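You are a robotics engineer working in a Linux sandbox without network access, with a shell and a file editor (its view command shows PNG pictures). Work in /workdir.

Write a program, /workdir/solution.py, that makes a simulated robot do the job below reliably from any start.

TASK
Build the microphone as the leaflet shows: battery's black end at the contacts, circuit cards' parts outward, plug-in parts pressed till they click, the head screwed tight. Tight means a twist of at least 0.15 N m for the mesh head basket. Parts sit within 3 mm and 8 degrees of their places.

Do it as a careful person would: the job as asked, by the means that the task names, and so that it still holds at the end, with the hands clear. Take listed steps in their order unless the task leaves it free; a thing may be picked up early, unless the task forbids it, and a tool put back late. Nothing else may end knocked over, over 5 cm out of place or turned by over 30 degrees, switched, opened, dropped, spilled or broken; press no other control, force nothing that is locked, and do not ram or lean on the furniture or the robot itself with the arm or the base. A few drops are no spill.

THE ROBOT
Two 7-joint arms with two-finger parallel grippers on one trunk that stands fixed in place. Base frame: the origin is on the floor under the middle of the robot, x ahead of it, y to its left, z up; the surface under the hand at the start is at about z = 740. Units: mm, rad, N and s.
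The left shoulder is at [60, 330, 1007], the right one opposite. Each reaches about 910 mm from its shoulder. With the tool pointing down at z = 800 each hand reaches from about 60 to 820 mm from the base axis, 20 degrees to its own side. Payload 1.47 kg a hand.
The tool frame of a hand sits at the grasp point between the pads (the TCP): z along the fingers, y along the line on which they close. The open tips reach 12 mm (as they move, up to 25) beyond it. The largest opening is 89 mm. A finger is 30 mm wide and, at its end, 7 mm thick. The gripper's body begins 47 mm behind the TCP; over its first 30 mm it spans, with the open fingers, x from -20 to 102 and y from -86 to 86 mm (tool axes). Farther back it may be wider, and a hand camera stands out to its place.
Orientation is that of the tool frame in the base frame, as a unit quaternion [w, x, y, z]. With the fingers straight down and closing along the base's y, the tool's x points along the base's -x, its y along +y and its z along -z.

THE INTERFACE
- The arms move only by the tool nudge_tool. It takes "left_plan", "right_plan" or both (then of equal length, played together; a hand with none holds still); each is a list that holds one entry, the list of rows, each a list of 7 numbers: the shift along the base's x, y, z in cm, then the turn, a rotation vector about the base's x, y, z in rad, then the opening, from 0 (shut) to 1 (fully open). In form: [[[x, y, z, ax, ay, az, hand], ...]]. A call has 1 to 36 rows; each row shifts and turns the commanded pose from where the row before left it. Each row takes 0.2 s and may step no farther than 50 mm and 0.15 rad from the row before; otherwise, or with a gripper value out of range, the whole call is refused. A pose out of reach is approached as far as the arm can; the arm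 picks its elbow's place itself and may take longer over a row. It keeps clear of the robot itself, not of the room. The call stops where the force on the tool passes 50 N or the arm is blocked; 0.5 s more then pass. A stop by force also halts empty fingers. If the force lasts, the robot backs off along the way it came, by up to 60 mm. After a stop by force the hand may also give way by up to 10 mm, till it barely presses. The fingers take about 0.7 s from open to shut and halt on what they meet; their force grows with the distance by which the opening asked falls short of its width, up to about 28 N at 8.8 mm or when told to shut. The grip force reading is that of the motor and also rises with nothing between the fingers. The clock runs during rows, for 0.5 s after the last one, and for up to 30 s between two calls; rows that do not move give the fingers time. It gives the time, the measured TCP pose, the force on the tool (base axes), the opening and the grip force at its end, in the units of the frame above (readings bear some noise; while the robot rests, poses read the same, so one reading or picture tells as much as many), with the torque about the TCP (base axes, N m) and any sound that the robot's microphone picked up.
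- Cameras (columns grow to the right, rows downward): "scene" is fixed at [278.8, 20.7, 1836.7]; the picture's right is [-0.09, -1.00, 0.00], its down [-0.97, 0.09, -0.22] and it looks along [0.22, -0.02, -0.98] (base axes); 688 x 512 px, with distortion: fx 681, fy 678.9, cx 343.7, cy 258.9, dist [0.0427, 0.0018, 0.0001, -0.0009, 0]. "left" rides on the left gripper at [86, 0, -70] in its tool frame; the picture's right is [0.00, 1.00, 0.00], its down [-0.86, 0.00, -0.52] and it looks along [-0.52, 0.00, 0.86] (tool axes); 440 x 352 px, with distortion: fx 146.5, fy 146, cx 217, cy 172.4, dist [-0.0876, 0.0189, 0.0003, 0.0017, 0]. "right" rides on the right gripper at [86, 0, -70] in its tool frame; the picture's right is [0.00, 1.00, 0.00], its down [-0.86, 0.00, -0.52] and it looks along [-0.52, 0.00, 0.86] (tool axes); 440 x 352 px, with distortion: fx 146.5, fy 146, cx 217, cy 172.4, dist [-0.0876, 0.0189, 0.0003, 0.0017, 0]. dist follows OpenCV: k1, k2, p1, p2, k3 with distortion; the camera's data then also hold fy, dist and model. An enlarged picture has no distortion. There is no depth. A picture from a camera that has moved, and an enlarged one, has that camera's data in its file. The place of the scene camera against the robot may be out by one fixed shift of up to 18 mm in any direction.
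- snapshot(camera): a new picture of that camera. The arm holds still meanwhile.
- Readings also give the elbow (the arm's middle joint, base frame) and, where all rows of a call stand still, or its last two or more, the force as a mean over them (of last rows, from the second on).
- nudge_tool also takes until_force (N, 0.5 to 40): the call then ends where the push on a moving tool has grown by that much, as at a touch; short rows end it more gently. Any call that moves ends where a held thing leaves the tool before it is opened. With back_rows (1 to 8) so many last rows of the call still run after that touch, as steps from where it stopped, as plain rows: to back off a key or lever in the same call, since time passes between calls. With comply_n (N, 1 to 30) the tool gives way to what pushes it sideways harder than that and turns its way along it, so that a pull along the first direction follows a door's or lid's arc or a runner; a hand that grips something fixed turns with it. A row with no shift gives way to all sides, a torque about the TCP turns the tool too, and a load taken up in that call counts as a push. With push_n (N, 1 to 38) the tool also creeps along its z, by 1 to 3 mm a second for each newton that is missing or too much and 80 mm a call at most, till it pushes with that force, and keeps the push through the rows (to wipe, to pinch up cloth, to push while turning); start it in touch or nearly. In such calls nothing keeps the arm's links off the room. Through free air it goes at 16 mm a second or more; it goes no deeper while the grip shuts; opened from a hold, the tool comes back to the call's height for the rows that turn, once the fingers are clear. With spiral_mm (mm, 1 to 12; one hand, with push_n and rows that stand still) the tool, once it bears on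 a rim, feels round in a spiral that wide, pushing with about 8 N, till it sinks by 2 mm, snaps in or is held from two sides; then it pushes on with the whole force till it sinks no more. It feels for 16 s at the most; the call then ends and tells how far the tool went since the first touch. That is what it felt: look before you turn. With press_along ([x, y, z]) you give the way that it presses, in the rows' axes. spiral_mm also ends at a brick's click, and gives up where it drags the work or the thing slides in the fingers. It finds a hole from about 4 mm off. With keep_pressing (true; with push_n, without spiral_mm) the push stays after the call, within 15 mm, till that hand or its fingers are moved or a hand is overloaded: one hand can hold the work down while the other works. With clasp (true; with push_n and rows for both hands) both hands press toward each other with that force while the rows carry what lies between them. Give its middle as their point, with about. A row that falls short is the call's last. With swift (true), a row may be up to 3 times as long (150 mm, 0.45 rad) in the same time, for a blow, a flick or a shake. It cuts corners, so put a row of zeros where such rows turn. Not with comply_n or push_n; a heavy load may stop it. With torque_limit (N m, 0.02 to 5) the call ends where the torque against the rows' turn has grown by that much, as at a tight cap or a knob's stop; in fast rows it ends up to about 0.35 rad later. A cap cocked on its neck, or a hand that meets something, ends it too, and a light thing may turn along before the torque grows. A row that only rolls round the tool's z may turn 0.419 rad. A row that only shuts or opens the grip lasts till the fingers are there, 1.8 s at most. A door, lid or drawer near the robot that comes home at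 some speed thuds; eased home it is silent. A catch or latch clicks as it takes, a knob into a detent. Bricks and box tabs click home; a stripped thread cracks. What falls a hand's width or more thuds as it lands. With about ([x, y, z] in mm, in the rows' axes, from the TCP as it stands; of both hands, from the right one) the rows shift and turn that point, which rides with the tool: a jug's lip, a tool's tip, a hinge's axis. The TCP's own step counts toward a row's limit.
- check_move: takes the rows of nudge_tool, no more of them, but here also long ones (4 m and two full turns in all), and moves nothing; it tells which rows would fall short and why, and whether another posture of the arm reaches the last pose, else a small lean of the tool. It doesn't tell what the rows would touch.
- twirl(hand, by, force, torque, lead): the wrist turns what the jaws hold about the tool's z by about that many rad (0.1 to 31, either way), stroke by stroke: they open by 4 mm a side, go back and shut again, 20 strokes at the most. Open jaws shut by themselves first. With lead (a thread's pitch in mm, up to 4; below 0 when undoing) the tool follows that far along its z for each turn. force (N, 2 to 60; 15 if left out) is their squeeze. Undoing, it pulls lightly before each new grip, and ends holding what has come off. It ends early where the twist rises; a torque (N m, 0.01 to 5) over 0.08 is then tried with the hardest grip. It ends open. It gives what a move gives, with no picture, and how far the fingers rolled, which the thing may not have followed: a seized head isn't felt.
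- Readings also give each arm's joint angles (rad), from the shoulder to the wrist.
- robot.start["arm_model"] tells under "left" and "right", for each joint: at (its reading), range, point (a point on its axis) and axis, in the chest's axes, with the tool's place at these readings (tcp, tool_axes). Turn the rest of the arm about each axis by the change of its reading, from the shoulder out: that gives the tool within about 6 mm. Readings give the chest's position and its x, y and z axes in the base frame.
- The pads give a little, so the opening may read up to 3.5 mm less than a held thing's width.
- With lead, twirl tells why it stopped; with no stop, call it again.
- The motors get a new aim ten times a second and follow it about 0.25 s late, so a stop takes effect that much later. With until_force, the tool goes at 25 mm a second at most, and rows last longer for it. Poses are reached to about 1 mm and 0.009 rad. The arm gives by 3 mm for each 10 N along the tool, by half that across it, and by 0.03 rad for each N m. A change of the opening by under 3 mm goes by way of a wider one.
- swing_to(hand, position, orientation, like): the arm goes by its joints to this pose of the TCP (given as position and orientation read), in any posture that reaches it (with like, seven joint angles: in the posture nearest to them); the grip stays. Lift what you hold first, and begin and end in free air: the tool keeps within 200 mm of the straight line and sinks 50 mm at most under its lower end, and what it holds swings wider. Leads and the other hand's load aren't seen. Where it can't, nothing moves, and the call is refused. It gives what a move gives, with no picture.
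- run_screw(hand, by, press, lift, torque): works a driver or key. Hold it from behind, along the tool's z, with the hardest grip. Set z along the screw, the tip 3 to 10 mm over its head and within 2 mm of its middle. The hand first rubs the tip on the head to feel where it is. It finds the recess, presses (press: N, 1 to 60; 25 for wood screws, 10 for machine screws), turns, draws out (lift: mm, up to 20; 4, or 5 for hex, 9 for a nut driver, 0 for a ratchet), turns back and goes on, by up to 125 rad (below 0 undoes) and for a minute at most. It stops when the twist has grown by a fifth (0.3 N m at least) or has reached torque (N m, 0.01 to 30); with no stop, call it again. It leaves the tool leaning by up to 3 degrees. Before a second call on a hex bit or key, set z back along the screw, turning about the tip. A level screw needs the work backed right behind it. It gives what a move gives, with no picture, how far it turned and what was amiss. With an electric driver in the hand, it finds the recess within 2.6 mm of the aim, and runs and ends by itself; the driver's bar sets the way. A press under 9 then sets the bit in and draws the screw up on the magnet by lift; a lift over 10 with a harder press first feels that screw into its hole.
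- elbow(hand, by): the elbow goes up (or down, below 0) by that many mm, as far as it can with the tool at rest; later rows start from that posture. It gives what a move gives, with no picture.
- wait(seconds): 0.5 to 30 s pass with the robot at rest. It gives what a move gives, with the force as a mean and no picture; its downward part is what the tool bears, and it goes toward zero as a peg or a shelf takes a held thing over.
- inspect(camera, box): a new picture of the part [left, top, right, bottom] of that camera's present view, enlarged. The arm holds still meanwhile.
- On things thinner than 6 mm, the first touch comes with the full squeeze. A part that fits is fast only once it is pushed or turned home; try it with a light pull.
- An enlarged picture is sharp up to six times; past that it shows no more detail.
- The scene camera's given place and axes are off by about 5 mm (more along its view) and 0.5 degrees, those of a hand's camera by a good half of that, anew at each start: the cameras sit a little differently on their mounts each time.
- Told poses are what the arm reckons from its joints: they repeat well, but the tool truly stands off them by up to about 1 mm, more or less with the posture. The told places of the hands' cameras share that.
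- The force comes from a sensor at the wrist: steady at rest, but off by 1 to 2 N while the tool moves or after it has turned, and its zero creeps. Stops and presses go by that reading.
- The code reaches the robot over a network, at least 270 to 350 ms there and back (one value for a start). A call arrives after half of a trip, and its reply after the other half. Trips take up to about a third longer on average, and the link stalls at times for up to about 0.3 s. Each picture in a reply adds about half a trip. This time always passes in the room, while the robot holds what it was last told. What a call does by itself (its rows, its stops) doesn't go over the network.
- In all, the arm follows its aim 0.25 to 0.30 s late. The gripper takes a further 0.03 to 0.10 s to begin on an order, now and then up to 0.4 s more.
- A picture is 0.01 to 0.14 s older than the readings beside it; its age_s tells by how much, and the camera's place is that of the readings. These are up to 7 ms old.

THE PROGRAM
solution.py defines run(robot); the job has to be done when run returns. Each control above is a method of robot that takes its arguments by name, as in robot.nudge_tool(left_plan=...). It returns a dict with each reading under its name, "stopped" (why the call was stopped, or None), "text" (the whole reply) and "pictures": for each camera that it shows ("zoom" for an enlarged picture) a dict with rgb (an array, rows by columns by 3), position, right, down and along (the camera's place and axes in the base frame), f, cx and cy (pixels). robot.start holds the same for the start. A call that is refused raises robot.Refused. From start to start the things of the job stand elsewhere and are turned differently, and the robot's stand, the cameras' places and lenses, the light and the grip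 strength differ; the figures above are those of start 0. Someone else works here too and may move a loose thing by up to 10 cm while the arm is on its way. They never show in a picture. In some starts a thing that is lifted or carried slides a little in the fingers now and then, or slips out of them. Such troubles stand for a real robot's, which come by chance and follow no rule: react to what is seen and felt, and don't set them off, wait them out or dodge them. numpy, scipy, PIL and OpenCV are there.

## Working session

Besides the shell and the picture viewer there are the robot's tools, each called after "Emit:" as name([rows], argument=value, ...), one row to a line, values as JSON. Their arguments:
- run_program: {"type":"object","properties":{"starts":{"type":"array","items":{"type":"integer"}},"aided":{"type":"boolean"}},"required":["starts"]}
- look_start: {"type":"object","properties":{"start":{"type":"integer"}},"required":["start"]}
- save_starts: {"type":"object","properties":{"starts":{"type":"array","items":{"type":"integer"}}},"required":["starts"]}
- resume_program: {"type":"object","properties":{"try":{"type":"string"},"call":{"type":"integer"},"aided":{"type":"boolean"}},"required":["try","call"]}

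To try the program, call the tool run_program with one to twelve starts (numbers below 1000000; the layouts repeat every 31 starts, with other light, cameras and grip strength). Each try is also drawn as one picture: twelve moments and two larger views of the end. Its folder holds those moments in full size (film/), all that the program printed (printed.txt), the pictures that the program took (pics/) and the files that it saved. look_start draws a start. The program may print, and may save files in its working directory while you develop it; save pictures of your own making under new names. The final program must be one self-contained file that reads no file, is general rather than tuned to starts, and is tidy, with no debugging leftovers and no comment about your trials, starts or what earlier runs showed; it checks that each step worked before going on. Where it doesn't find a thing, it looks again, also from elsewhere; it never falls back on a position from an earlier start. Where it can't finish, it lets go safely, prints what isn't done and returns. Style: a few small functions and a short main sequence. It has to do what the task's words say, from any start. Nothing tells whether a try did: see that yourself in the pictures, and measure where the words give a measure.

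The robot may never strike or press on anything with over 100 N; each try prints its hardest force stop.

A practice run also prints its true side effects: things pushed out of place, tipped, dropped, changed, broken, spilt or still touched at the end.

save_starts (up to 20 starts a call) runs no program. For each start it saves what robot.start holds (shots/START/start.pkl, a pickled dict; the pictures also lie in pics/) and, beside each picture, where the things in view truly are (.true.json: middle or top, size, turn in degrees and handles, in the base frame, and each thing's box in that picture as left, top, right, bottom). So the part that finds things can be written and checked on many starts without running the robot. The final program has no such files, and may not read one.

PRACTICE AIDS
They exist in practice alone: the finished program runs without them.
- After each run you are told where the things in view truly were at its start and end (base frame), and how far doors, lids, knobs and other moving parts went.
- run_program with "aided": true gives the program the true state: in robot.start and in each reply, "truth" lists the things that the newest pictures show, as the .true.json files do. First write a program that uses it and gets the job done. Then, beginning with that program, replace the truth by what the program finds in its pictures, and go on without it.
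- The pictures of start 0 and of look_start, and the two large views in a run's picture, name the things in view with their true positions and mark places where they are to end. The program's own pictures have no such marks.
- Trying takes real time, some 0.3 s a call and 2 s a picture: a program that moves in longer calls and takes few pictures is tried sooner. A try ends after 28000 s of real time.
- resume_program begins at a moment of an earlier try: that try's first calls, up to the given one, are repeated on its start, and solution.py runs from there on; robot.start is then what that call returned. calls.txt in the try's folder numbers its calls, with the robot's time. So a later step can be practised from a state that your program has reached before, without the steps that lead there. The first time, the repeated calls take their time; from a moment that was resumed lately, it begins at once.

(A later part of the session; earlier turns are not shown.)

```bash
cd /workdir; cat src/i_job.py
```

```text
# ---------------------------------------------------------------- where a part comes from and where it goes

def clear_height(bench, step):
    """How far above its seat a part must hang to clear what is built."""
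    points = place(inverse(step.seat), bench.base.shape.points)
    return points[norm(points[:, :2]) < norm(SHAPES[step.kind].corners[:, :2]).max() + 3, 2].max()


def source_site(bench, part):
    return Site(bench.space(part), part.pose @ likenesses(part.kind), 25, 35, (20, 12, 6))


def skew_site(bench, part):
    """The source, for grips that are a little askew; a loose part comes round to them as the fingers shut."""
    steps = np.random.default_rng(bench.surveys).uniform(-1, 1, (500, 6)) * [5, 5, 0, 0.27, 0.27, 0.27]
    poses = [nudged(T, step, part.shape.centre) for T, step in zip(itertools.cycle(part.pose @ likenesses(part.kind)), steps)]
    return Site(bench.space(part), poses, 15, 25, (20, 13), 3 + 10 * norm(steps[:, 3:]) ** 2)


def seat_site(bench, part, step):
    likes = likenesses(part.kind)[:None if any(hand.load for hand in bench.hands) else 24]
    poses = [bench.base.pose @ shifted(step.seat, drop * Z) @ likes for drop in step.drops]
    return Site(bench.space(part), np.vstack(poses), clear_height(bench, step) - step.drops[0] + 15, 0, (8,),
                np.repeat(2.5 * np.arange(len(poses)), len(likes)))


def relay_sites(bench, part, step):
    """Sites on the mat where a part may be laid down, to be taken again with a better grip."""
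    likes, lying = likenesses(part.kind), np.array(rests(part.kind)[::3] + rests(part.kind)[-1:])
    costs = np.array([0.3 * wobble(part.kind, T) - 0.5 * T[2, 2] for T in lying])
    lying, costs = lying[costs < 6], costs[costs < 6]
    for spot in bench.free_spots(part):
        site = Site(bench.space(part), (spot @ lying[:, None] @ likes).reshape(-1, 4, 4), 35, 0, (10,))
        onward = onward_costs(bench.hands, grips(part.kind), site, seat_site(bench, part, step)).reshape(len(lying), -1)
        site.costs = np.repeat(costs + np.minimum(onward.min(axis=1), 20 - 4 * lying[:, 2, 2]), len(likes))
        log('relay spot', spot[:3, 3], 'onward', np.isfinite(onward.min(axis=1)).sum(), 'of', len(lying), onward.min()) #DEV
        yield site


def first_plan(hands, families, sites, *before):
    """The best plan for the first of these sites that has a good one, else the best of all."""
    plans = []
    for site in sites:
        plans += filter(None, [best_plan(hands, families, *before, site)])
        if plans and plans[-1].cost < 18:
            break
    return cheapest(plans)


def takings(bench, hand, part, step):
    """The plans with which this hand could set in a card that it takes from the other hand."""
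    return all_plans(hand, grips(part.kind) + corner_grips(), seat_site(bench, part, step))


def roundabout_plans(bench, part, step):
    """Plans to take a part for a new grip: a card by way of the other hand, any other by way of the mat."""
    source = source_site(bench, part)
    if part.kind != "card":
        return [first_plan(bench.hands, grips(part.kind), relay_sites(bench, part, step), source)]
    return [best_pass(bench.space(part), all_plans(hand, grips(part.kind) + corner_grips(), source),
                      takings(bench, hand.other, part, step))[0] for hand in bench.hands]


def cheapest(plans):
    return min(filter(None, plans), key=lambda plan: plan.cost, default=None)


def choose(bench, step):
    """The part to take for this step and the plan for it; a twin is left for the step that it suits better."""
    parts = [part for part in bench.loose if part.kind == step.kind]
    steps = [other for other in STEPS if other.kind == step.kind][-len(parts):]
    plans = [[best_plan(bench.hands, grips(step.kind), source_site(bench, part), seat_site(bench, part, other))
              for other in steps] for part in parts]
    first, *_ = min(itertools.permutations(range(len(parts))), key=lambda order: sum(
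        plans[k][turn_].cost if plans[k][turn_] else 30 for turn_, k in enumerate(order)))
    part, plan = parts[first], plans[first][0]
    if plan is None or plan.cost > 14:
        plan = cheapest([plan, *roundabout_plans(bench, part, step)])
    if plan is None and part.examined and part not in bench.in_holders:
        plan = best_plan(bench.hands, grips(part.kind), skew_site(bench, part))
    return part, plan


# ---------------------------------------------------------------- taking

@contextlib.contextmanager
def remembering(hand, stand):
    """Makes later plans avoid a stand at which something went wrong."""
    try:
        yield
    except Setback:
        hand.failed_at.append(stand.pose)
        raise


@contextlib.contextmanager
def backing_out(hand, opening, stand):
    """Opens the hand and draws it back to a stand if something goes wrong."""
    try:
        yield
    except Setback:
        hand.load = None
        hand.grip(opening)
        hand.line(stand, 12)
        raise


def stand_off(space, goal, opening):
    """The nearest pose behind goal in which the open hand is clear of everything."""
    options = [backed(goal, distance) for distance in range(20, 130, 8)]
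    mouth = balls((-10, 10), np.linspace(-0.5, 0.5, 7) * opening, tip(opening) - np.array([3, 20]), 3)
    return options[np.argmax(space.beside(carried(options, np.vstack([hand_balls(opening), mouth]))) > 8)]


def look_at(bench, thing):
    """Brings a hand to where it sees a thing from near; gives the hand and two views."""
    centre, space, leans = thing.centre, bench.space(), itertools.product(range(0, 360, 30), (-40, -15, 0, 25, 50))
    tools = np.array([backed(pose(centre) @ turn(Z, yaw) @ turn(Y, lean) @ DOWN, 45 + thing.shape.radius) for yaw, lean in leans])
    options = [(hand, *reach_costs(hand, space, tools, 20)) for hand in bench.hands]
    room = room_costs(space, tools, 60, 60)
    hand, costs, joints = min(options, key=lambda option: (option[1] + room).min())
    k = np.argmin(costs + room)
    if not np.isfinite(costs[k] + room[k]):
        raise Setback("no hand gets near the %s" % thing.kind)
    stand = Stand(tools[k], joints[k], 60)
    hand.failed_at.append(stand.pose)
    return hand, bench.use(hand).two_views(space, stand, centre + thing.shape.radius * np.vstack([np.eye(3), -np.eye(3)]))[0]


def check_hold(hand):
    """Sees where the part sits in the fingers now, unless they hide it."""
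    part, closing, held = hand.load, hand.pose[:3, 1], place(hand.pose, (tip(hand.width) - 6) * Z)
    foot = part.corners[part.shape.corners[:, 2] < 20]
    views = [hand.view(points).unblocked(1) for points in (part.corners, foot)[:1 + (part.shape.radius > 35)]]
    if support(part.shape, part.pose, views)[1] < 15:
        return log('hold hidden', hand.opening) #DEV
        return
    level = unit(np.cross(closing, Z + 0.01 * X))
    axes = np.c_[level, closing, np.cross(level, closing)]

    def fitted(T, shift, tilt, reach):
        T = fit(part.shape, T, views, trust(shift, tilt, axes, held - place(T, part.shape.centre)), reach=reach)
        return Guess(support(part.shape, T, views)[0], T, 0)

    steady, slid = fitted(part.pose, (0.4, 0.3, 0.5), (0.6, 1.5, 0.6), 2.0), [part.pose]
    if steady.score < 0.5:
        views = [hand.view(part.corners, 25).unblocked(1)]
        slid = [nudged(part.pose, np.r_[-fall * Z, swing * closing], place(inverse(part.pose), held))
                for fall in (-14, -7, 0, 7) for swing in np.radians(range(-60, 61, 15))]
    slid = max((fitted(T, (1, 0.3, 4), (0.6, 10, 0.6), 8.0) for T in slid), key=lambda guess: guess.score)
    askew = fitted(slid.pose, (1, 0.3, 2), 5, 8.0)
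    best, _ = max(zip((steady, slid, askew), (0, 0.08, 0.13)), key=lambda pair: pair[0].score - pair[1])
    log('hold %.2f %.2f %.2f' % (steady.score, slid.score, askew.score), hand.opening, difference(hand.grasp, inverse(hand.pose) @ best.pose, part.shape.centre) * [1, 1, 1, 57, 57, 57]) #DEV
    dumpview(views[0], 'hold_%d' % CALLS[0], kind=part.kind, T=best.pose, T1=slid.pose, T0=part.pose) #DEV
    if best.score < 0.3:
        hand.misses = np.inf
        raise Setback("the %s is not held as it should be" % part.kind)
    part.pose, hand.grasp = best.pose, inverse(hand.pose) @ best.pose


def close_on(hand, part, goal, width):
    """Moves the open fingers in to goal and shuts them on the part."""
    hand.line(goal, 6, until_force=6)
    log('at part', difference(goal, hand.pose)[:3], hand.force) #DEV
    short, points = norm(hand.pose[:3, 3] - goal[:3, 3]), place(inverse(hand.pose) @ part.pose, part.shape.points)
    if short > 3:
        if short > 7 or np.all(points[np.abs(points[:, 0]) < 13, 2] > tip(width) - 6):
            raise Setback("the fingers did not get round the %s" % part.kind)
        hand.line(backed(hand.aim, 1))
    hand.grip(0)
    if not -4.5 < hand.opening - width < 3:
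        raise Setback("the fingers did not close on the %s" % part.kind)


def lift_out(hand, space):
    """Raises the held part till it is clear of its surroundings."""
    heights = np.arange(22, 100, 8)
    points = place(hand.load.pose, hand.load.shape.points[::3])
    gaps = space.beside(carried([pose(height * Z) for height in heights], np.c_[points, np.zeros(len(points))]))
    if not hand.line(shifted(hand.aim, heights[np.argmax(gaps > 3)] * Z), 6, until_force=8) and hand.stopped:
        raise Setback("the %s did not come free" % hand.load.kind)


def seize(hand, part, plan, stand, goal):
    """Goes in from stand to goal and grips the part; if that fails, the hand lets go and draws back."""
    end = place(plan.grip, tip(plan.width) * Z)
    hand.arrive(stand, tip(plan.width) * Z, goal[:3, 2])
    with backing_out(hand, plan.stand.opening, stand):
        close_on(hand, part, shifted(hand.aim, goal[:3, 3] - stand[:3, 3]), plan.width)
    play = difference(inverse(plan.grip), inverse(hand.pose) @ part.pose, end)
    hand.load, hand.grasp, hand.width = part, nudged(inverse(plan.grip), play * [1, 0, 1, 0, 1, 0], end), plan.width
    hand.misses = 0


def take(bench, part, plan):
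    """Looks at the part and picks it up, unless it lies otherwise than the plan had it."""
    hand, (goal, _, opening) = bench.use(plan.hand), plan.stand
    part.pose = seen = nearest_likeness(part.kind, part.pose, goal @ inverse(plan.grip))
    stand, grip = plan.stand._replace(pose=stand_off(bench.space(), goal, opening)), inverse(seen) @ goal
    bench.examine(hand, part, *hand.two_views(bench.space(), stand, part.corners))
    change, goal = difference(seen, part.pose, part.shape.centre), part.pose @ grip
    room = room_costs(bench.space(part), goal[None], plan.width, opening, 0.7)[0]
    if norm(change[:3]) > 8 or norm(change[3:]) > 0.2 or not np.isfinite(room):
        return
    stand = stand_off(bench.space(), goal, opening)
    seize(hand, part, plan, stand, goal)
    bench.in_holders.pop(part, None)
    with backing_out(hand, opening, stand):
        lift_out(hand, bench.space())
    check_hold(hand)


def hand_over(bench, giving, taking):
    """Passes the held part to the other hand."""
    giver, taker, part = giving.hand, taking.hand, giving.hand.load
    giver.travel(bench.space(), giving.stand.pose, giving.stand.joints)
    bench.parked.discard(taker)
    taker.grip(taking.stand.opening)
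    taker.travel(bench.space(), backed(taking.stand.pose, 45), taking.stand.joints)
    views, others = [taker.view(part.corners)], [(hand_shape(round(giver.opening)), giver.pose)]
    part.pose = fit(part.shape, part.pose, views, trust(1.0, 0.7), others, 2.0)
    log('hand over', difference(giver.pose @ giver.grasp, part.pose, part.shape.centre), support(part.shape, part.pose, views, others)); dumpview(views[0], 'over_%d' % CALLS[0], kind=part.kind, T=part.pose) #DEV
    seize(taker, part, taking, backed(part.pose @ taking.grip, 35), part.pose @ taking.grip)
    let_go(giver, giving.stand.opening)
    bench.use(taker)
    check_hold(taker)


def seek(bench, part, step):
    """Looks for a lost part, by turns where a survey would miss it and all over the bench; gives it if it is in place."""
    seat, known = bench.base.pose @ step.seat, [thing.pose[:3, 3] for thing in bench.things()]
    holders = [bench.mat @ T for kind, T in HELD if kind == part.kind]
    hideouts = [T for T in holders if norm(known - T[:3, 3]).min() > 10] + [seat]
    if part.lost_at is not None:
        part.leads, part.lost_at = [T for T in hideouts if norm((T[:3, 3] - part.lost_at)[:2]) < 45], None
    if not part.leads:
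        part.leads = hideouts
        return bench.survey()
    part.pose, part.examined = part.leads.pop(), False
    log('lead', part.kind, shortpose(part.pose)) #DEV
    if norm(part.pose[:3, 3] - seat[:3, 3]) < 20:
        check_seat(bench, look_at(bench, part)[0], part, step, 9 if step.kind == "basket" else 3)
        return None if step.clicks else part


def fetch(bench, step):
    """Picks up the step's part, or looks for it."""
    for part in bench.loose:
        if part.kind == step.kind and part.pose is None:
            return seek(bench, part, step)
    part, plan = choose(bench, step)
    if plan:
        log('=====', part.kind, plan.hand.name, '%.1f' % plan.cost, plan.width, place(plan.grip, [0, 0, tip(plan.width)]), 'lean %.0f' % angle(plan.grip[:3, 2], -Z), 'slope %.0f' % angle(plan.stand.pose[:3, 2], -Z), plan.stand.opening) #DEV
        with remembering(plan.hand, plan.stand):
            take(bench, part, plan)
    elif not part.examined:
        part.examined = True
        hand, views = look_at(bench, part)
        bench.examine(hand, part, views)
    else:
        bench.lose(part)
        raise Setback("there is no room to take the %s" % part.kind)


# ---------------------------------------------------------------- putting

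def let_go(hand, opening):
    """Opens the fingers and draws them back."""
    part, hand.load = hand.load, None
    hand.grip(opening)
    depth = tip(opening) - place(inverse(hand.pose), part.corners)[:, 2].min()
    hand.line(backed(hand.aim, np.clip(depth, 0, 50) + 20), 12)


def set_down(bench, hand, stand):
    """Lays the held part on the mat."""
    part = hand.load
    hand.travel(bench.space(), shifted(stand.pose, 25 * Z), stand.joints)
    planned = part.pose
    check_hold(hand)
    if norm(difference(planned, part.pose)[3:]) > 0.2:
        raise Setback("the %s has shifted in the fingers" % part.kind)
    way = part.corners[:, 2].min() - bench.mat[2, 3]
    hand.line(shifted(hand.aim, -(way + 1.5) * Z), 4, until_force=4)
    log('set down', part.kind, part.corners[:, 2].min() - bench.mat[2, 3], shortpose(part.pose)) #DEV
    if part.corners[:, 2].min() > bench.mat[2, 3] + 6:
        bench.stale = True
        raise Setback("something is in the way of the %s" % part.kind)
    let_go(hand, stand.opening)
    part.pose, part.examined = settle(part.kind, part.pose, bench.floor), False


def put_away(bench, hand):
    """Lowers the held part to the mat by feel, however it sits in the fingers."""
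    part, space, spot = hand.load, bench.space(), bench.free_spots(hand.load)[0]
    height = 2 * part.shape.radius + 30
    tools = np.array([spot @ pose(height * Z) @ turn(Z, yaw) @ turn(Y, lean) @ DOWN
                      for yaw in range(0, 360, 30) for lean in (0, 30)])
    costs, joints = reach_costs(hand, space, tools, -height + 25)
    k = np.argmin(costs + room_costs(space, pose((30 - height) * Z) @ tools, hand.width, hand.width + 10))
    hand.travel(space, tools[k], joints[k])
    hand.line(shifted(hand.aim, (2 - space.above(carried([hand.aim], hand_balls(hand.width)))[0]) * Z), 6, until_force=4)
    let_go(hand, hand.width + 10)
    part.pose = None


def height_above(bench, part, step):
    return (inverse(bench.base.pose @ step.seat) @ part.pose)[2, 3]


def move_to_height(bench, hand, step, height, stride, **options):
    """Moves the held part straight up or down, as the desk base stands, to this height above its seat."""
    way = (height - height_above(bench, hand.load, step)) * bench.base.pose[:3, 2]
    return hand.line(shifted(hand.aim, way), stride, **options)


def tap_in(bench, hand, step):
    """Taps the held part gently on the rim, a little aside each time, till it dips in."""
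    move_to_height(bench, hand, step, step.entry + 3.5, 4, until_force=3)
    start, start_height = hand.aim, height_above(bench, hand.load, step)
    rim, pitch, aside, drift = -np.inf, 0.3 if step.kind == "card" else 0.45, 0, 0
    for count in range(1, 26):
        free = move_to_height(bench, hand, step, step.entry - 6, 0.7, until_force=2.5)
        height = height_above(bench, hand.load, step)
        rim = max(rim, height)
        log('tap', count, 'height %.1f' % (height - step.entry), difference(bench.base.pose @ step.seat, hand.load.pose)[:2], hand.force) #DEV
        if free or height < max(rim - 3, step.entry - 3):
            return
        drift += 0.4 * (difference(start, hand.pose, hand.grasp[:3, 3])[:3] - aside) * [1, 1, 0]
        aside = pitch * np.sqrt(count) * turn(Z, 137.5 * count)[:3, 0]
        if not hand.line(shifted(start, aside - drift + (rim + 1.5 - start_height) * Z), 2, until_force=4):
            return


def feel_home(bench, hand, step, drop):
    """Lowers the held part to drop above its seat and presses it if need be; tells whether it got there."""
    part, hand.heard = hand.load, ""

    def left():
        return height_above(bench, part, step) - drop

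    if step.entry > drop:
        tap_in(bench, hand, step)
    if not hand.clicked:
        move_to_height(bench, hand, step, drop - 1, 4, until_force=4)
    log('touch: left %.1f of %.1f' % (left(), step.entry - drop), hand.force) #DEV
    if not hand.clicked and left() > 3:
        dumpview(hand.view(part.corners), 'touch_%d' % CALLS[0], kind=part.kind, T=part.pose) #DEV
        if step.kind == "basket":
            return False
        hand.push(14 if step.clicks else 10, spiral_mm=3)
    elif not drop:
        hand.push(7)
    for force in (14, 22, 30) if step.clicks else ():
        if not hand.clicked and left() < step.entry - 2:
            hand.push(force)
    if norm(hand.force) > 10:
        hand.push(4)
    log('pushed: left %.1f' % left(), hand.heard, hand.force, difference(bench.base.pose @ step.seat, part.pose) * [1, 1, 1, 57, 57, 57]) #DEV
    return hand.clicked if step.clicks else left() < 3


def insert(bench, hand, step, stand):
    """Carries the held part to its place and sets it in; tells whether it went home."""
    part, base, clear = hand.load, bench.base, clear_height(bench, step)
    off = inverse(base.pose @ step.seat) @ stand.pose @ hand.grasp
    like = nearest_likeness(part.kind, np.eye(4), off)
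    hand.grasp, drop = hand.grasp @ inverse(like), round(off[2, 3] - like[2, 3])
    part.pose = hand.pose @ hand.grasp

    def above(height):
        return base.pose @ shifted(step.seat, height * Z) @ inverse(hand.grasp)

    mouth = place(base.pose @ step.seat, lathe((min(part.shape.size[0], 50) + 10, step.entry)))
    wide, close = hand.two_views(bench.space(), stand._replace(pose=above(clear + 14)),
                                 place(base.pose, SHAPES["base"].corners), mouth)
    check_hold(hand)
    bench.refit_base(wide, close)
    if not np.isfinite(room_costs(bench.space(), above(drop)[None], hand.width, stand.opening, 1.5)[0]):
        raise Setback("the %s has shifted in the fingers" % part.kind)
    hand.line(above(clear + 11))
    hand.arrive(above(clear + 3), hand.grasp[:3, 3], -base.pose[:3, 2])
    if not feel_home(bench, hand, step, drop):
        hand.line(shifted(hand.aim, 3 * Z), 0.5, until_force=6)
        if not hand.stopped or height_above(bench, part, step) > drop + 4:
            move_to_height(bench, hand, step, clear + 14, 6, until_force=12)
            return False
    let_go(hand, stand.opening)
    return True


def seen_at_seat(bench, hand, part, step, views):
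    """The pose in which a part shows at or above its seat; None if it does not."""
    base, others = bench.base, bench.others(part)
    wide = [hand.view(place(base.pose, SHAPES["base"].corners))]
    base.pose = fit(base.shape, base.pose, wide + list(views), trust((5, 5, 0.3), (0.1, 0.1, 2)), bench.others(base, part), 8.0)
    others, seat = bench.others(part), base.pose @ step.seat
    starts = [pose(height * Z) for height in range(0, step.entry + 6, 6)]
    fits = [fit(part.shape, seat @ T, views, trust((0.5, 0.5, 3), 2), others, 4.0) for T in starts]
    for yaw in range(0, 360, 90) if part.shape.size[2] < 20 else ():
        tilt = np.r_[turn(Z, yaw)[:3, 1] * 3 + 0.17 * part.shape.size[:2].max() / 2 * Z, 0.17 * turn(Z, yaw)[:3, 0]]
        fits.append(fit(part.shape, seat @ nudged(np.eye(4), tilt, part.shape.centre), views, trust(3, 5), others, 4.0))
    shares = [support(part.shape, T, views, others)[0] - 0.05 * (k > 0) - 0.05 * (k >= len(starts)) for k, T in enumerate(fits)]
    T = fits[np.argmax(shares)]
    log('SEAT', part.kind, np.round(shares, 2), difference(seat, T, part.shape.centre) * [1, 1, 1, 57, 57, 57], truthrel(part.kind, step.seat)) #DEV
    dumpview(views[-1], 'seat_%d' % CALLS[0], kind=part.kind, T=T) #DEV
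    return T if max(shares) > 0.45 else None


def check_seat(bench, hand, part, step, highest):
    """Makes sure that a part sits upright and no higher than this above its seat, from a second place if in doubt."""
    views = [hand.view(place(bench.base.pose @ step.seat, part.shape.corners))]
    for last in (False, True):
        part.pose = seen_at_seat(bench, hand, part, step, views)
        if part.pose is not None and height_above(bench, part, step) < highest and angle(part.pose[:3, 2], Z) < 6:
            return
        if not last:
            part.pose = bench.base.pose @ step.seat
            hand, views = look_at(bench, part)
    raise Setback("the %s does not sit in its place" % part.kind)


def regrip(bench, hand, step, held):
    """Passes a card to the other hand, or lays the part down, so that it can be gripped anew."""
    part, met, plan = hand.load, None, None
    if hand.misses < 7 and part.kind == "card":
        giving = Plan(0, hand, held.poses[0], held.width, None)
        _, met = best_pass(bench.space(), [giving], takings(bench, hand.other, part, step))
    elif hand.misses < 7:
        plan = first_plan([hand], [held], relay_sites(bench, part, step))
    if met:
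        log('===== hand over', ['%.1f slope %.0f' % (p.width, angle(p.stand.pose[:3, 2], -Z)) for p in met]) #DEV
        with remembering(hand.other, met[1].stand):
            hand_over(bench, *met)
    elif plan:
        log('===== relay', part.kind, '%.1f' % plan.cost, 'slope %.0f' % angle(plan.stand.pose[:3, 2], -Z)) #DEV
        with remembering(hand, plan.stand):
            set_down(bench, hand, plan.stand)
    else:
        log('===== put away', part.kind) #DEV
        put_away(bench, hand)


def deliver(bench, hand, step):
    """Sets the held part in and gives it, unless this grip won't do."""
    part, held = bench.use(hand).load, Grips(inverse(hand.grasp)[None], np.zeros(1), hand.width)
    site = seat_site(bench, part, step)
    site.slack, hand.misses = 1.0, hand.misses + 1
    plan = best_plan([hand], [held], site) if hand.misses < 4 else None
    if not plan:
        return regrip(bench, hand, step, held)
    with remembering(hand, plan.stand):
        if not insert(bench, hand, step, plan.stand):
            raise Setback("the %s does not go in" % part.kind)
        if step.clicks and not hand.clicked:
            raise Setback("the %s has not clicked" % part.kind)
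    if not step.clicks:
        check_seat(bench, hand, part, step, 9 if step.kind == "basket" else 3)
    log('SEATED', part.kind, truthrel(part.kind, step.seat) if hand.view(part.corners) else 0) #DEV
    return part


# ---------------------------------------------------------------- screwing the head on

TWIST = 0.28  # N m with which the basket is screwed tight


def screw_grip(lean):
    """The tool's pose in the basket's frame."""
    return pose(42 * Z) @ turn(Y, lean) @ DOWN


def screw_plan(bench, basket):
    """The hand, its lean and its stand at the start of the easiest stroke of 120 degrees round the basket."""
    space, options = bench.space(basket), []
    for hand, lean in itertools.product(bench.hands, (0, -12, 12, -25, 25, -40, 40)):
        tools = np.array([basket.pose @ turn(Z, -yaw) @ screw_grip(lean) for yaw in range(0, 360, 8)])
        costs, joints = reach_costs(hand, space, tools, 10, 50)
        costs += room_costs(space, tools, 51, 66) + 9 * (np.abs(joints - np.roll(joints, 1, axis=0)).max(axis=1) > 1)
        worst = np.max([np.roll(costs, -k) for k in range(16)], axis=0)
        options.append((worst.min(), hand, lean, Stand(tools[worst.argmin()], joints[worst.argmin()], 66)))
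    cost, *plan = min(options, key=lambda option: option[0])
    log('screw plan', cost, plan[0].name, plan[1]) #DEV
    if not np.isfinite(cost):
        raise Setback("no hand reaches the basket")
    return plan


def tighten(hand, stroke, twist):
    """Turns bit by bit with the hardest grip; tells whether the twist got high enough."""
    hand.grip(0)
    for degrees in np.arange(1.3, 36, 1.3):
        hand.glide([stroke(degrees)])
        log('   tighten %.1f %.3f' % (degrees, twist()), hand.force) #DEV
        if twist() > TWIST:
            return True
    return False


def screw_tight(bench, basket, step):
    """Screws the basket down stroke by stroke; gives True once it is tight and seen in its place."""
    basket.pose = bench.base.pose @ shifted(step.seat, 4 * Z)
    hand, lean, stand = screw_plan(bench, basket)
    with remembering(bench.use(hand), stand):
        views, = hand.two_views(bench.space(), stand._replace(pose=backed(stand.pose, 65)), basket.corners)
        seen = fit(basket.shape, basket.pose, views, trust(2, 0.2), bench.others(basket), 4.0)
        log('basket seen', difference(basket.pose, seen), support(basket.shape, seen, views, bench.others(basket))) #DEV
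        start, basket.pose = shifted(stand.pose, difference(basket.pose, seen, 42 * Z)[:3]), seen
        hand.arrive(start, np.zeros(3), start[:3, 2])
        start, axis, idle = hand.aim, basket.pose[:3, 2], hand.torque

        def stroke(degrees):
            return nudged(start, np.r_[-degrees / 120 * axis, -np.radians(degrees) * axis])

        def twist():
            return (hand.torque - idle) @ axis

        tight = firm = False
        for count in range(30):
            idle = hand.torque
            if firm:
                tight, firm = tighten(hand, stroke, twist), False
            else:
                hand.grip(45)
                firm = not hand.glide([stroke(degrees) for degrees in range(8, 121, 8)], torque_limit=0.13) or twist() > 0.12
            log('stroke', count, 'twist %.3f' % twist(), hand.force, hand.opening, hand.stopped[:70]) #DEV
            gripped = hand.opening > 46
            hand.grip(stand.opening)
            if tight or not gripped or not hand.line(start):
                break
        hand.line(backed(hand.aim, 65), 12)
        if not tight:
            raise Setback("the basket is not tight yet")
    check_seat(bench, hand, basket, step, 3.5)
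    return True


# ---------------------------------------------------------------- the job

def persist(bench, action, *arguments):
    """Repeats an action, whatever goes wrong in between, till it gives a result."""
    for _ in range(40):
        try:
            result = action(bench, *arguments)
            if result:
                return result
        except bench.setbacks as setback:
            print(setback)
            log('SETBACK', setback) #DEV
    raise Setback("giving up")


def prepare(bench):
    """Gets to know the bench and the cameras."""
    if bench.base.pose is None:
        bench.uncalibrated = sorted(bench.first_look(), key=lambda pair: norm(pair[0].arm.shoulder - bench.base.centre))
    while bench.uncalibrated:
        bench.calibrate(*bench.uncalibrated[-1])
        bench.uncalibrated.pop()
    bench.survey()
    return bench.surveys > 1 or all(part.pose is not None for part in bench.loose)


def advance(bench, step):
    """Does the next thing toward a step of the leaflet; gives the part once it sits in its place."""
    loaded = [hand for hand in bench.hands if hand.load]
    if bench.stale:
        return bench.survey()
    return deliver(bench, loaded[0], step) if loaded else fetch(bench, step)


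def build(bench, step):
    part = persist(bench, advance, step)
    if step.kind == "basket":
        persist(bench, screw_tight, part, step)
    bench.build_in(part, step.seat)


def withdraw(bench):
    """Lays down what is still held and takes the hands out of the way."""
    for hand in bench.hands:
        if hand.load:
            put_away(bench, hand)
        bench.park(hand)
    return True


def run(robot):
    bench, steps = Bench(robot), list(STEPS)
    with contextlib.suppress(Setback):
        persist(bench, prepare)
        while steps:
            build(bench, steps[0])
            steps.pop(0)
    with contextlib.suppress(Setback):
        if bench.base.pose is not None:
            persist(bench, withdraw)
    print("Not done: " + ", ".join(step.kind for step in steps) if steps else "The microphone is built.")
```

```bash
cd /workdir; cat src/h_bench.py src/f_hand.py
```

```text
# ---------------------------------------------------------------- keeping track of the bench

STATIONS = [(460, 240), (540, 420), (380, 170), (580, 220)]  # where the hands look from, each on its side


def station_pose(hand, number):
    x, y = STATIONS[number % len(STATIONS)]
    return pose((x, y * hand.side, 1200)) @ turn(Y, -15) @ turn(Z, 180) @ DOWN


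def overview(hand):
    ys = sorted([-140 * hand.side, 690 * hand.side])
    view = hand.overview(np.array([225, ys[0]]), np.array([970, ys[1]]))
    dumpview(view, 'over_%s_%d' % (hand.name, CALLS[0])) #DEV
    return view


class Bench:
    """The hands, and what is known of the things on the table."""

    def __init__(self, robot):
        self.hands = [Hand(robot, name) for name in ("left", "right")]
        self.hands[1].other, self.hands[0].other = self.hands
        self.base, self.holders, self.leaflet = Thing("base"), Thing("holders"), Thing("leaflet")
        self.loose = [Thing(step.kind) for step in STEPS]
        self.in_holders = {}
        for kind, T in HELD:
            self.in_holders[next(part for part in self.loose if part.kind == kind and part not in self.in_holders)] = T
        self.parked, self.uncalibrated, self.surveys, self.stale = set(), [], 0, True
        self.setbacks = (Setback, robot.Refused)

    @property
    def mat(self):
        return self.holders.pose

    @property
    def floor(self):
        return Floor(self.mat, self.base.pose)

    def things(self, *without):
        """All that stands on the table in a known place."""
        without = [*without, *[hand.load for hand in self.hands]]
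        return [thing for thing in (self.base, self.holders, self.leaflet, *self.loose)
                if thing.pose is not None and thing not in without]

    def space(self, *without, headroom=0.0):
        """The room that all other things leave free; headroom keeps the arms over things that are not known yet."""
        points = np.vstack([place(thing.pose, thing.shape.points) for thing in self.things(*without)])
        return Space(points, Floor(shifted(self.mat, headroom * Z)))

    def others(self, *without):
        return [(thing.shape, thing.pose) for thing in self.things(*without)]

    def park(self, hand, space=None):
        if hand not in self.parked:
            hand.travel(space or self.space(), pose((190, 620 * hand.side, 1130)) @ turn(Z, 180 + 65 * hand.side) @ DOWN)
            self.parked.add(hand)

    def use(self, hand, space=None):
        """Takes the other hand out of this one's way."""
        self.park(hand.other, space)
        self.parked.discard(hand)
        return hand

    def sights(self, hand_views, point, *without):
        """Sights in which all things but these are struck out."""
        sights = [Sight(view, hand.white, point, self.base.pose) for hand, view in hand_views]
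        for sight, thing in itertools.product(sights, self.things(*without)):
            sight.cover(thing.shape.pieces[thing is self.base:], thing.pose)
        return sights

    def find_base(self, hand_views):
        """Finds the desk base anew in overviews."""
        plain = Thing("base")
        sights = [Sight(view, hand.white, self.mat[:3, 3]) for hand, view in hand_views]
        for sight in sights:
            sight.keep_to_table()
            sight.cover(self.leaflet.shape.pieces, self.leaflet.pose)
        find_parts([plain], sights, Floor(self.mat))
        log('base found', plain.quality, shortpose(plain.pose)) #DEV
        if plain.quality < 0.4:
            raise Setback("the desk base is not to be seen")
        self.base.pose = plain.pose

    def first_look(self):
        """Finds the mat, the leaflet and the desk base from high above."""
        for number in range(len(STATIONS)):
            try:
                for hand in self.hands:
                    hand.swing(station_pose(hand, number))
                hand_views = [(hand, overview(hand)) for hand in self.hands]
                for hand, view in hand_views:
                    hand.white = mat_tint(view)
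                sights = [Sight(view, hand.white, view.eye * [1, 1, 0] + TABLE * Z) for hand, view in hand_views]
                self.set_mat(find_mat(sights))
                self.leaflet.pose = find_leaflet(sights, self.mat)
                self.find_base(hand_views)
                return hand_views
            except self.setbacks as setback:
                print(setback)
        raise Setback("the kit is not to be seen")

    def set_mat(self, T):
        self.holders.pose = T
        for part, place_on_mat in self.in_holders.items():
            part.pose = T @ place_on_mat

    def calibrate(self, hand, first_view):
        """Finds how the hand's camera sits, from the fingers and from views of the desk base or the holders."""
        space = self.space(headroom=112)
        self.use(hand, space)
        target, middle = self.base, place(self.base.pose, TOP * Z)
        if norm((middle - hand.arm.shoulder)[:2]) > 700:
            target, middle = self.holders, place(self.mat, (-290 * hand.side * np.sign(-self.mat[1, 0]), 50, 10))
        out, views = heading(middle - hand.arm.shoulder), [first_view]
        for yaw, rise in ((90, 58), (180, 75), (270, 58)):
            level = turn(Z, out + yaw * hand.side) @ DOWN
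            eye = middle + (np.cos(np.radians(rise)) * level[:3, 0] / np.sin(np.radians(rise)) + Z) * (980 - middle[2])
            tools = [turn(turn(Z, out)[:3, 1], -lean) @ level for lean in (rise // 5, 25, 40)]
            tools = np.array([shifted(T, eye - place(T, CAMERA[:3, 3])) for T in tools])
            postures, ok = hand.arm.solve(tools)
            for k in np.flatnonzero(ok & (space.gap(carried(tools, hand.balls())) > 10))[:1]:
                hand.travel(space, tools[k], postures[k])
                views.append(hand.view(middle[None], 125))
                dumpview(views[-1], 'calib_%d' % CALLS[0]) #DEV
        T, correction = fit_mount(target.shape, target.pose, views, finger_shape(hand.opening))
        hand.mount = nudged(hand.mount, correction)
        log('calib', hand.name, target.kind, len(views), shortpose(T), correction * [1, 1, 1, 57, 57, 57]) #DEV
        if target is self.base:
            self.base.pose = T
        self.park(hand, space)

    def survey(self):
        """Looks the whole bench over, each time from other places, and finds the loose parts."""
        self.surveys += 1
        for hand in sorted(self.hands, key=lambda hand: hand in self.parked):
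            self.parked.discard(hand)
            hand.travel(self.space(headroom=112), station_pose(hand, self.surveys - 1))
            if not hand.load and hand.asked != WIDE:
                hand.grip(WIDE)
        self.read_overviews([(hand, overview(hand)) for hand in self.hands])
        self.stale = False

    def read_overviews(self, hand_views):
        views, level = [view for _, view in hand_views], trust((5, 5, 0.01), (0.002, 0.002, 1))
        self.set_mat(fit(MAT_WITH_HOLDERS, self.mat, views, level, self.others(self.holders), 4.0))
        self.leaflet.pose = fit_leaflet(self.leaflet.pose, self.sights(hand_views, self.mat[:3, 3], self.leaflet, *self.loose))
        fits = [(fit(self.base.shape, self.base.pose, [view], level, reach=4.0), view) for view in views]
        share = max(support(self.base.shape, T, [view])[0] for T, view in fits)
        log('survey base %.2f' % share, 'mat', shortpose(self.mat)) #DEV
        if share < 0.45:
            self.find_base(hand_views)
        parts = [part for part in self.loose if part not in (*self.in_holders, *[hand.load for hand in self.hands])]
        sights = self.sights(hand_views, self.mat[:3, 3], *parts)
        for sight in sights:
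            sight.keep_to_table()
        find_parts(parts, sights, self.floor)
        log('survey', ' '.join('%s %.2f%s' % (p.kind, p.quality, offtruth(p)) for p in parts)) #DEV

    def examine(self, hand, part, views):
        """Finds a part exactly in close views."""
        level, before = trust((3, 3, 0.01), 0.002), part.pose
        self.holders.pose = fit(MAT_WITH_HOLDERS, self.mat, views, level, self.others(self.holders), 4.0)
        for thing in self.things(part):
            if thing in self.loose and norm(thing.centre - part.centre) < thing.shape.radius + part.shape.radius + 25:
                thing.pose = fit(thing.shape, thing.pose, views, trust(1.5, 2), self.others(thing), 2.0)
        sights, others = self.sights([(hand, view) for view in views], part.centre, part), self.others(part)
        if part in self.in_holders:
            poses = [fit(part.shape, before, views, trust((3, 3, 0.7), (2, 2, 1)), others, 4.0)]
        else:
            poses = [rest_fit(part.kind, before, views, self.floor, others)]
            poses += search(part.kind, part.centre, sights, self.floor, others, 5 if part.shape.radius > 20 else 8)
        guesses = [judge(part.shape, T, sights, others) for T in poses]
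        if part not in self.in_holders and support(part.shape, max(guesses, key=merit).pose, views, others)[0] < 0.55:
            guesses += [judge(part.shape, T, sights, others) for T in search_propped(part.kind, before, sights, self.floor, others)]
        best = max(guesses, key=lambda guess: merit(guess) * (1.04 if guess is guesses[0] else 1))
        log('examine', part.kind, ['%.0f/%.2f' % (g.score, g.quality) for g in (guesses[0], best)], len(guesses), 'sup %.2f' % support(part.shape, best.pose, views, others)[0], shortpose(best.pose), difference(part.pose, nearest_likeness(part.kind, best.pose, part.pose), part.shape.centre) * [1, 1, 1, 57, 57, 57]) #DEV
        for v in views: dumpview(v, 'exam_%d_%d' % (CALLS[0], views.index(v)), kind=part.kind, T=best.pose, T0=part.pose, white=hand.white, mat=self.mat, base=self.base.pose, things=[(t.kind, t.pose) for t in self.things(part)]) #DEV
        if best.quality < 0.2 and support(part.shape, best.pose, views, others)[0] < 0.45:
            self.lose(part)
            raise Setback("the %s is not where it was seen" % part.kind)
        part.pose, part.examined = nearest_likeness(part.kind, best.pose, part.pose), True

    def refit_base(self, wide_views, close_views):
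        """Finds the desk base exactly, most of all where the close views show it."""
        shape, others = self.base.shape, self.others(self.base)
        T = fit(shape, self.base.pose, wide_views, trust((4, 4, 0.7), (0.15, 0.15, 2)), others, 4.0)
        exact = fit(shape, T, close_views, trust((0.6, 0.6, 0.4), (0.03, 0.03, 0.1)), others, 1.0)
        shares = [support(shape, T, wide_views, others)[0], support(shape, exact, close_views, others)[0]]
        log('refit base', np.round(shares, 2), difference(self.base.pose, T) * [1, 1, 1, 57, 57, 57], difference(T, exact)[:3], shortpose(exact)) #DEV
        for v in close_views: dumpview(v, 'site_%d_%d' % (CALLS[0], close_views.index(v)), T=exact, blockers=[b[1] for b in v.blockers], built=BUILT[:]) #DEV
        if min(shares) < 0.33:
            self.stale = True
            raise Setback("the desk base is not where it was seen")
        self.base.pose = exact

    def lose(self, part):
        part.not_at.append(part.centre)
        part.pose = None
        self.in_holders.pop(part, None)

    def free_spots(self, part):
        """Places on the mat with room for a part, the handiest first."""
        points = np.array([(x, y, 0) for x, y in grid(MAT[0] / 2, 15)])
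        points = place(self.mat, points[np.all(np.abs(points[:, :2]) < MAT[:2] / 2 - part.shape.radius - 5, axis=1)])
        room = self.space(part).tree.query(points + 10 * Z)[0] - part.shape.radius
        far = np.max([norm(points - hand.arm.shoulder * [1, 1, 0] - points * Z) for hand in self.hands], axis=0)
        costs = 4 * np.clip(1 - room / 70, 0, None) ** 2 + ((far - 560) / 130) ** 2
        return distinct(part.shape, [pose(points[k]) for k in np.argsort(costs) if room[k] > -part.shape.radius / 2], 90, 1, 4)

    def build_in(self, part, seat):
        BUILT.append((part.kind, seat)) #DEV
        self.loose.remove(part)
        self.base.shape = Shape(*self.base.shape.pieces, *[piece.moved(seat) for piece in part.shape.pieces])
        for hand in self.hands:
            hand.failed_at.clear()
# Shifts in the tool's frame for a second look, the best first.
ASIDE = [(-80, 0, -10), (-75, 0, -45), (-40, 55, -20), (-40, -55, -20), (-60, 0, -80), (0, 60, -30), (0, -60, -30),
         (50, 0, -30), (0, 0, -60)]


class Space:
    """The room above a floor that some things, given by points on them, leave free."""

    def __init__(self, points, floor):
        self.tree, self.floor = cKDTree(points), floor

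    def plus(self, points):
        return Space(np.vstack([self.tree.data, points]), self.floor)

    def above(self, spheres):
        """The least gap between each set of balls and the mat or table."""
        centres, radii = spheres[..., :3], spheres[..., 3]
        return (centres[..., 2] - radii - self.floor.height(centres, radii + 1)).min(axis=-1)

    def beside(self, spheres, enough=25.0):
        """The least gap between each set of balls and the things, up to enough."""
        centres, radii = spheres[..., :3], spheres[..., 3]
        gaps = np.empty(radii.shape)
        for group in (radii < 10, radii >= 10):
            if group.any():
                reach = radii[group].max() + enough
                gaps[group] = self.tree.query(centres[group], distance_upper_bound=reach)[0] - radii[group]
        return np.minimum(gaps.min(axis=-1), enough)

    def gap(self, spheres, enough=25.0):
        return np.minimum(self.above(spheres), self.beside(spheres, enough))


def carried(poses, spheres):
    """The balls, given in the tool's frame, at each of the tool's poses."""
    poses = np.asarray(poses)
    centres = np.einsum("nij,kj->nki", poses[:, :3, :3], spheres[:, :3]) + poses[:, None, :3, 3]
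    return np.concatenate([centres, np.broadcast_to(spheres[:, 3:], (*centres.shape[:2], 1))], axis=2)


def between(A, B, step):
    """Poses on the straight way from A to B, at most step mm and 0.1 rad apart."""
    change = difference(A, B)
    count = int(np.ceil(max(norm(change[:3]) / step, norm(change[3:]) / 0.1, 1e-6)))
    return [nudged(A, change * k / count) for k in range(1, count + 1)]


def lens_matrix(f, centre):
    return np.array([[f, 0, centre[0]], [0, f, centre[1]], [0, 0, 1]])


def camera_pose(picture):
    axes = np.c_[picture["right"], picture["down"], picture["along"]]
    return pose(picture["position"], Rotation.from_matrix(axes).as_matrix())


class Hand:
    """One arm with its gripper and camera."""

    def __init__(self, robot, name):
        self.robot, self.name = robot, name
        self.side = 1 if name == "left" else -1
        self.arm = Linkage(robot.start["arm_model"][name], np.array(robot.start["chest position"]))
        self.lens = robot.start["pictures"][name]
        self.mount = CAMERA
        self.other = self.load = self.grasp = self.width = self.white = None
        self.asked, self.heard, self.failed_at, self.misses = WIDE, "", [], 0
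        self.note(robot.start)
        self.aim = self.pose

    def note(self, reply):
        w, *xyz = reply[self.name + "_orientation"]
        self.pose = pose(reply[self.name + "_position"], Rotation.from_quat([*xyz, w]).as_matrix())
        self.joints = np.array(reply[self.name + "_joint angles"])
        self.opening = reply[self.name + "_opening"]
        self.force = np.array(reply[self.name + "_wrist_force"])
        self.torque = np.array(reply[self.name + "_wrist_torque"])
        self.stopped = reply.get("stopped") or ""
        self.heard += str(reply.get("heard") or "")
        if self.load:
            self.load.pose = self.pose @ self.grasp
        self.reply = reply #DEV

    def glide(self, poses, **options):
        """Moves through these poses; tells whether the last one was reached without a stop."""
        for first in range(0, len(poses), 36):
            chunk, rows = poses[first:first + 36], []
            for A, B in zip([self.aim, *chunk], chunk):
                change = difference(A, B)
                rows.append([*map(float, change[:3] / 10), *map(float, change[3:]), float(self.asked / WIDE)])
            self.note(self.robot.nudge_tool(**{self.name + "_plan": [rows]}, **options))
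            miss = difference(self.pose, chunk[-1])
            self.aim = self.pose if self.stopped or norm(miss[:3]) > 2 or norm(miss[3:]) > 0.02 else chunk[-1]
            if self.load and ("left the tool" in self.stopped or self.opening < self.width - 6):
                part, self.load = self.load, None
                part.lost_at, part.pose = part.centre, None
                raise Setback("the %s slipped out of the fingers" % part.kind)
            if self.stopped or norm(miss[:3]) > 8 or norm(miss[3:]) > 0.06:
                log('   short', miss, self.joints) if not self.stopped else 0 #DEV
                return False
        return True

    def line(self, goal, step=25.0, **options):
        return self.glide(between(self.aim, goal, step), **options)

    def arrive(self, goal, point, way):
        """Comes to goal from 8 mm back along way, so that this point of the tool is off by little across it."""
        offset = np.zeros(3)
        for _ in range(4):
            if not self.glide(between(self.aim, shifted(goal, offset - 8 * way), 12) + [shifted(goal, offset)]):
                raise Setback("the %s hand did not get to its place: %s" % (self.name, self.stopped))
            miss = place(goal, point) - place(self.pose, point)
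            miss -= way * (miss @ way)
            log('   arrive miss', miss) #DEV
            if norm(miss) < 0.35:
                break
            offset += miss

    @property
    def clicked(self):
        """Whether a part was last heard to snap in rather than to pop out."""
        return self.heard.rfind("snap") > self.heard.rfind("pop")

    def push(self, force, **options):
        """Presses straight down."""
        self.glide([self.aim] * 8, push_n=float(force), press_along=[0, 0, -1], **options)
        log('   push', force, options, self.force) #DEV
        self.aim = self.pose

    def grip(self, opening):
        self.asked = float(np.clip(opening, 0, WIDE))
        self.glide([self.aim])

    def balls(self):
        """The hand with what it holds."""
        points = place(self.grasp, self.load.shape.skin[::5, :3]) if self.load else np.zeros((0, 3))
        return np.vstack([hand_balls(self.opening), np.c_[points, np.zeros(len(points))]])

    def bulk(self):
        """Points round the whole arm as it stands, with its hand and its load."""
        points = self.arm.forward(self.joints[None])[1]
        upper_arm = [(*self.arm.shoulder, 150), (*points[0, [0, 3]].mean(axis=0), 80)]
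        return cloud(np.vstack([carried([self.pose], self.balls())[0], self.arm.link_balls(points)[0], upper_arm]))

    def gaps(self, space, q):
        """How much room the arm and its load have in each of these postures."""
        poses, points, _ = self.arm.forward(q)
        spheres = np.concatenate([carried(poses, self.balls()), self.arm.link_balls(points)], axis=1)
        return np.minimum(norm(poses[:, :2, 3] - self.arm.shoulder[:2]) - 150, space.gap(spheres))

    def way_out(self, space, q):
        """The posture near q from which the hand can rise most freely."""
        T = self.arm.forward(q[None])[0][0]
        ways = [-T[:3, 2]] + [turn(Z, yaw)[:3, 0] + 0.2 * Z for yaw in range(0, 360, 45)]
        shifts = np.array([np.zeros(3)] + [distance * way for distance in (30, 65, 110) for way in ways])
        exits, _ = self.arm.solve([shifted(T, shift) for shift in shifts], q)
        tops, _ = self.arm.solve([shifted(T, shift + 150 * Z) for shift in shifts], exits)
        gaps = [self.gaps(space, np.vstack([np.linspace(q, a, 8)[1:], np.linspace(a, b, 10)])).min() for a, b in zip(exits, tops)]
        return exits[np.argmax(np.minimum(gaps, 15) - 0.03 * norm(shifts))]

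    def ways(self, space, ends):
        """Ways in joint space between two postures, as rows of joint angles; the likeliest first."""
        poses = self.arm.forward(ends)[0]
        low = space.above(carried(poses, self.balls()))
        wanted = np.maximum(min(0.6 * norm(poses[0, :3, 3] - poses[1, :3, 3]) - 40, 70 if self.load else 110) - low, 0)

        @functools.cache
        def foot(end, sidestep):
            return self.way_out(space, ends[end]) if sidestep else ends[end]

        @functools.cache
        def raised(end, sidestep, lift):
            T = self.arm.forward(foot(end, sidestep)[None])[0][0]
            inward = unit((self.arm.shoulder - T[:3, 3]) * [1, 1, 0])
            goals = [shifted(T, lift * (Z + share * inward)) for share in (0, 0.3, 0.6, 1)]
            options, ok = self.arm.solve(goals, foot(end, sidestep))
            return [foot(end, sidestep), options[ok.argmax()]]

        lifts = sorted(itertools.product((0, 50, 110, 180, 260), repeat=2), key=lambda pair: np.abs(pair - wanted).sum())
        for detour, sidestep, (first, last) in itertools.product((False, True), (False, True), lifts):
            stops = [ends[0], *raised(0, sidestep, first), *raised(1, sidestep, last)[::-1], ends[1]]
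            if detour:
                stops.insert(3, np.r_[(stops[2][0] + stops[3][0]) / 2, -0.4, 0, 2.0, 0, 1.5, (stops[2][6] + stops[3][6]) / 2])
            yield np.vstack([np.linspace(a, b, int(np.abs((b - a) / [1, 1, 1, 1, 2, 2, 3]).max() / 0.015) + 2)
                             for a, b in zip(stops, stops[1:])])

    def route(self, space, goal):
        """A way to the posture goal with ample room, or else the least cramped one that will do."""
        ends = np.array([self.arm.solve([self.pose], self.joints)[0][0], goal])
        end_gaps, end_places, options = self.gaps(space, ends), self.arm.forward(ends)[0][:, :3, 3], []
        for way in self.ways(space, ends):
            from_ends = norm(self.arm.forward(way)[0][:, None, :3, 3] - end_places)
            least = np.minimum(5, (end_gaps - 3 + 0.03 * from_ends).min(axis=1))
            if np.all(self.gaps(space, way[::5]) >= least[::5]):
                gaps = self.gaps(space, way)
                lack = (np.minimum(18, (np.minimum(end_gaps, 18) - 3 + 0.15 * from_ends).min(axis=1)) - gaps).max()
                if lack <= 0:
                    return way
                options += [(lack + len(way) / 30, way)] * bool(np.all(gaps >= least))
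        if not options:
            raise Setback("no free way for the %s hand" % self.name)
        log('   cramped route', min(o[0] for o in options)) #DEV
        return min(options, key=lambda option: option[0])[1]

    def rows_along(self, space, way, goal):
        """Poses along a way in joint space, from the present aim to goal; the less room, the slower."""
        poses = self.arm.forward(way)[0]
        start, end = difference(poses[0], self.aim), difference(poses[-1], goal)
        poses = [nudged(T, start + share * (end - start)) for T, share in zip(poses, np.linspace(0, 1, len(way)))]
        speeds = np.clip(self.gaps(space, way) / 25, 0.4, 1) ** 2 * (0.75 if self.load else 1.0)
        cost = [max(norm(change[:3]) / 42, norm(change[3:]) / 0.13, np.abs(b - a).max() / 0.16) / speed
                for change, a, b, speed in zip(map(difference, poses, poses[1:]), way, way[1:], speeds)]
        spent = np.r_[0, np.cumsum(cost)]
        marks = np.interp(np.linspace(0, spent[-1], int(spent[-1]) + 2)[1:], spent, np.arange(len(way)))
        return [nudged(poses[k], (mark - k) * difference(poses[k], poses[k + 1]))
                for mark, k in zip(marks, np.minimum(marks.astype(int), len(way) - 2))]

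    def travel(self, space, goal, like=None):
        """Goes round the things to the pose goal, in an easy posture or in one like this."""
        (joints,), (reached,) = self.arm.solve([goal], like)
        space = space.plus(self.other.bulk())
        for _ in range(3 * reached):
            done = self.glide(self.rows_along(space, self.route(space, joints), goal))
            log('   went', done, self.joints, 'wrist off' if np.abs(self.joints - joints)[4:].max() > 0.8 else '') #DEV
            if done:
                return
            if self.stopped:
                break
        raise Setback("the %s hand did not get through: %s" % (self.name, self.stopped or "out of reach"))

    def swing(self, goal):
        """Goes by the joints to the pose goal, through free air."""
        x, y, z, w = Rotation.from_matrix(goal[:3, :3]).as_quat()
        self.note(self.robot.swing_to(hand=self.name, position=goal[:3, 3].tolist(), orientation=[w, x, y, z],
                                      like=self.arm.solve([goal])[0][0].tolist()))
        self.aim = self.pose

    def pixels(self, points):
        """Where points show in the camera's plain picture."""
        local, (k1, k2, *_) = place(inverse(self.pose @ self.mount), points), self.lens["dist"]
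        flat = local[..., :2] / np.maximum(local[..., 2:], 1.0)
        off = np.minimum(np.sum(flat ** 2, axis=-1, keepdims=True), 3)
        return np.array([self.lens["cx"], self.lens["cy"]]) + self.lens["f"] * flat * (1 + k1 * off + k2 * off ** 2)

    def zoom(self, middle, half):
        """The enlarged view of a box of the plain picture."""
        size = np.array(self.lens["rgb"].shape[1::-1])
        half = np.minimum(half * size / size[1], size / 2)
        middle = np.clip(middle, half, size - half)
        corners = [int(round(v)) for v in (*(middle - half), *(middle + half))]
        picture = self.robot.inspect(camera=self.name, box=corners)["pictures"]["zoom"]
        self.pose = pose(self.pose[:3, 3], camera_pose(picture)[:3, :3] @ CAMERA[:3, :3].T)
        view = View(picture["rgb"], self.pose @ self.mount, picture["f"], (picture["cx"], picture["cy"]), self.pose,
                    self.opening)
        if self.load:
            view.blockers.append((self.load.shape, self.pose @ self.grasp))
        return view

    def view(self, points, margin=10.0):
        """An enlarged view that shows these points."""
        uv = self.pixels(np.vstack([points + margin * way for way in (X, -X, Y, -Y)]))
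        low, high = uv.min(axis=0), uv.max(axis=0)
        return self.zoom((low + high) / 2, max(29.0, *((high - low) / [2.5, 2])))

    def two_views(self, space, stand, *point_sets):
        """Views of each set of points, first from beside a stand and then from the stand itself."""
        options = np.array([stand.pose @ pose(shift) for shift in ASIDE] + [stand.pose])
        postures, ok = self.arm.solve(options, stand.joints)
        spheres = np.vstack([self.balls(), finger_balls(stand.opening)])
        free = np.flatnonzero(ok[:-1] & (space.gap(carried(options[:-1], spheres)) > 14))
        views = []
        for k in (*free[:1], -1):
            self.travel(space, options[k], postures[k])
            if not self.load and self.asked != stand.opening:
                self.grip(stand.opening)
            views.append([self.view(points) for points in point_sets])
        return list(zip(*views))

    def overview(self, low, high):
        """The table between two corners (x, y) as seen from here, pieced together from enlarged views."""
        eye, scale = (self.pose @ self.mount)[:3, 3], 1.6
        camera, f = pose(eye, -np.array([Y, X, Z])), scale * (eye[2] - TABLE)
        centre, size = scale * (high - eye[:2])[::-1], (scale * (high - low)).astype(int)[::-1]

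        def laid(view):
            warp = lens_matrix(f, centre) @ camera[:3, :3].T @ view.camera[:3, :3]
            warp = warp @ np.linalg.inv(lens_matrix(view.f, view.centre))
            whole = cv2.warpPerspective(np.ones(view.rgb.shape[:2], np.float32), warp, size) > 0.999
            return cv2.warpPerspective(view.rgb, warp, size).astype(np.float32), whole

        uv = self.pixels(np.array([(x, y, TABLE) for x, y in itertools.product(*np.linspace(low, high, 30).T)]))
        uv = np.clip(uv, 0, self.lens["rgb"].shape[1::-1])
        span = np.ptp(uv, axis=0)
        counts = np.ceil(span / [80, 63]).astype(int)
        plain = self.zoom(np.zeros(2), np.inf)
        wide, _ = laid(plain)
        canvas = wide.copy()
        for cell in itertools.product(*map(range, counts)):
            middle = uv.min(axis=0) + (np.array(cell) + 0.5) * span / counts
            if np.any(np.all(np.abs(uv - middle) < span / counts / 2, axis=1)):
                tile, whole = laid(self.zoom(middle, 35.0))
                lit = whole & (wide[..., 1] > 0.8 * np.median(wide[whole, 1]))
                canvas[whole] = tile[whole] * np.median((wide[lit] + 1) / (tile[lit] + 1))
        view = View(np.minimum(canvas, 255).astype(np.uint8), camera, f, centre, self.pose, self.opening)
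        view.blockers = plain.blockers
        return view
```

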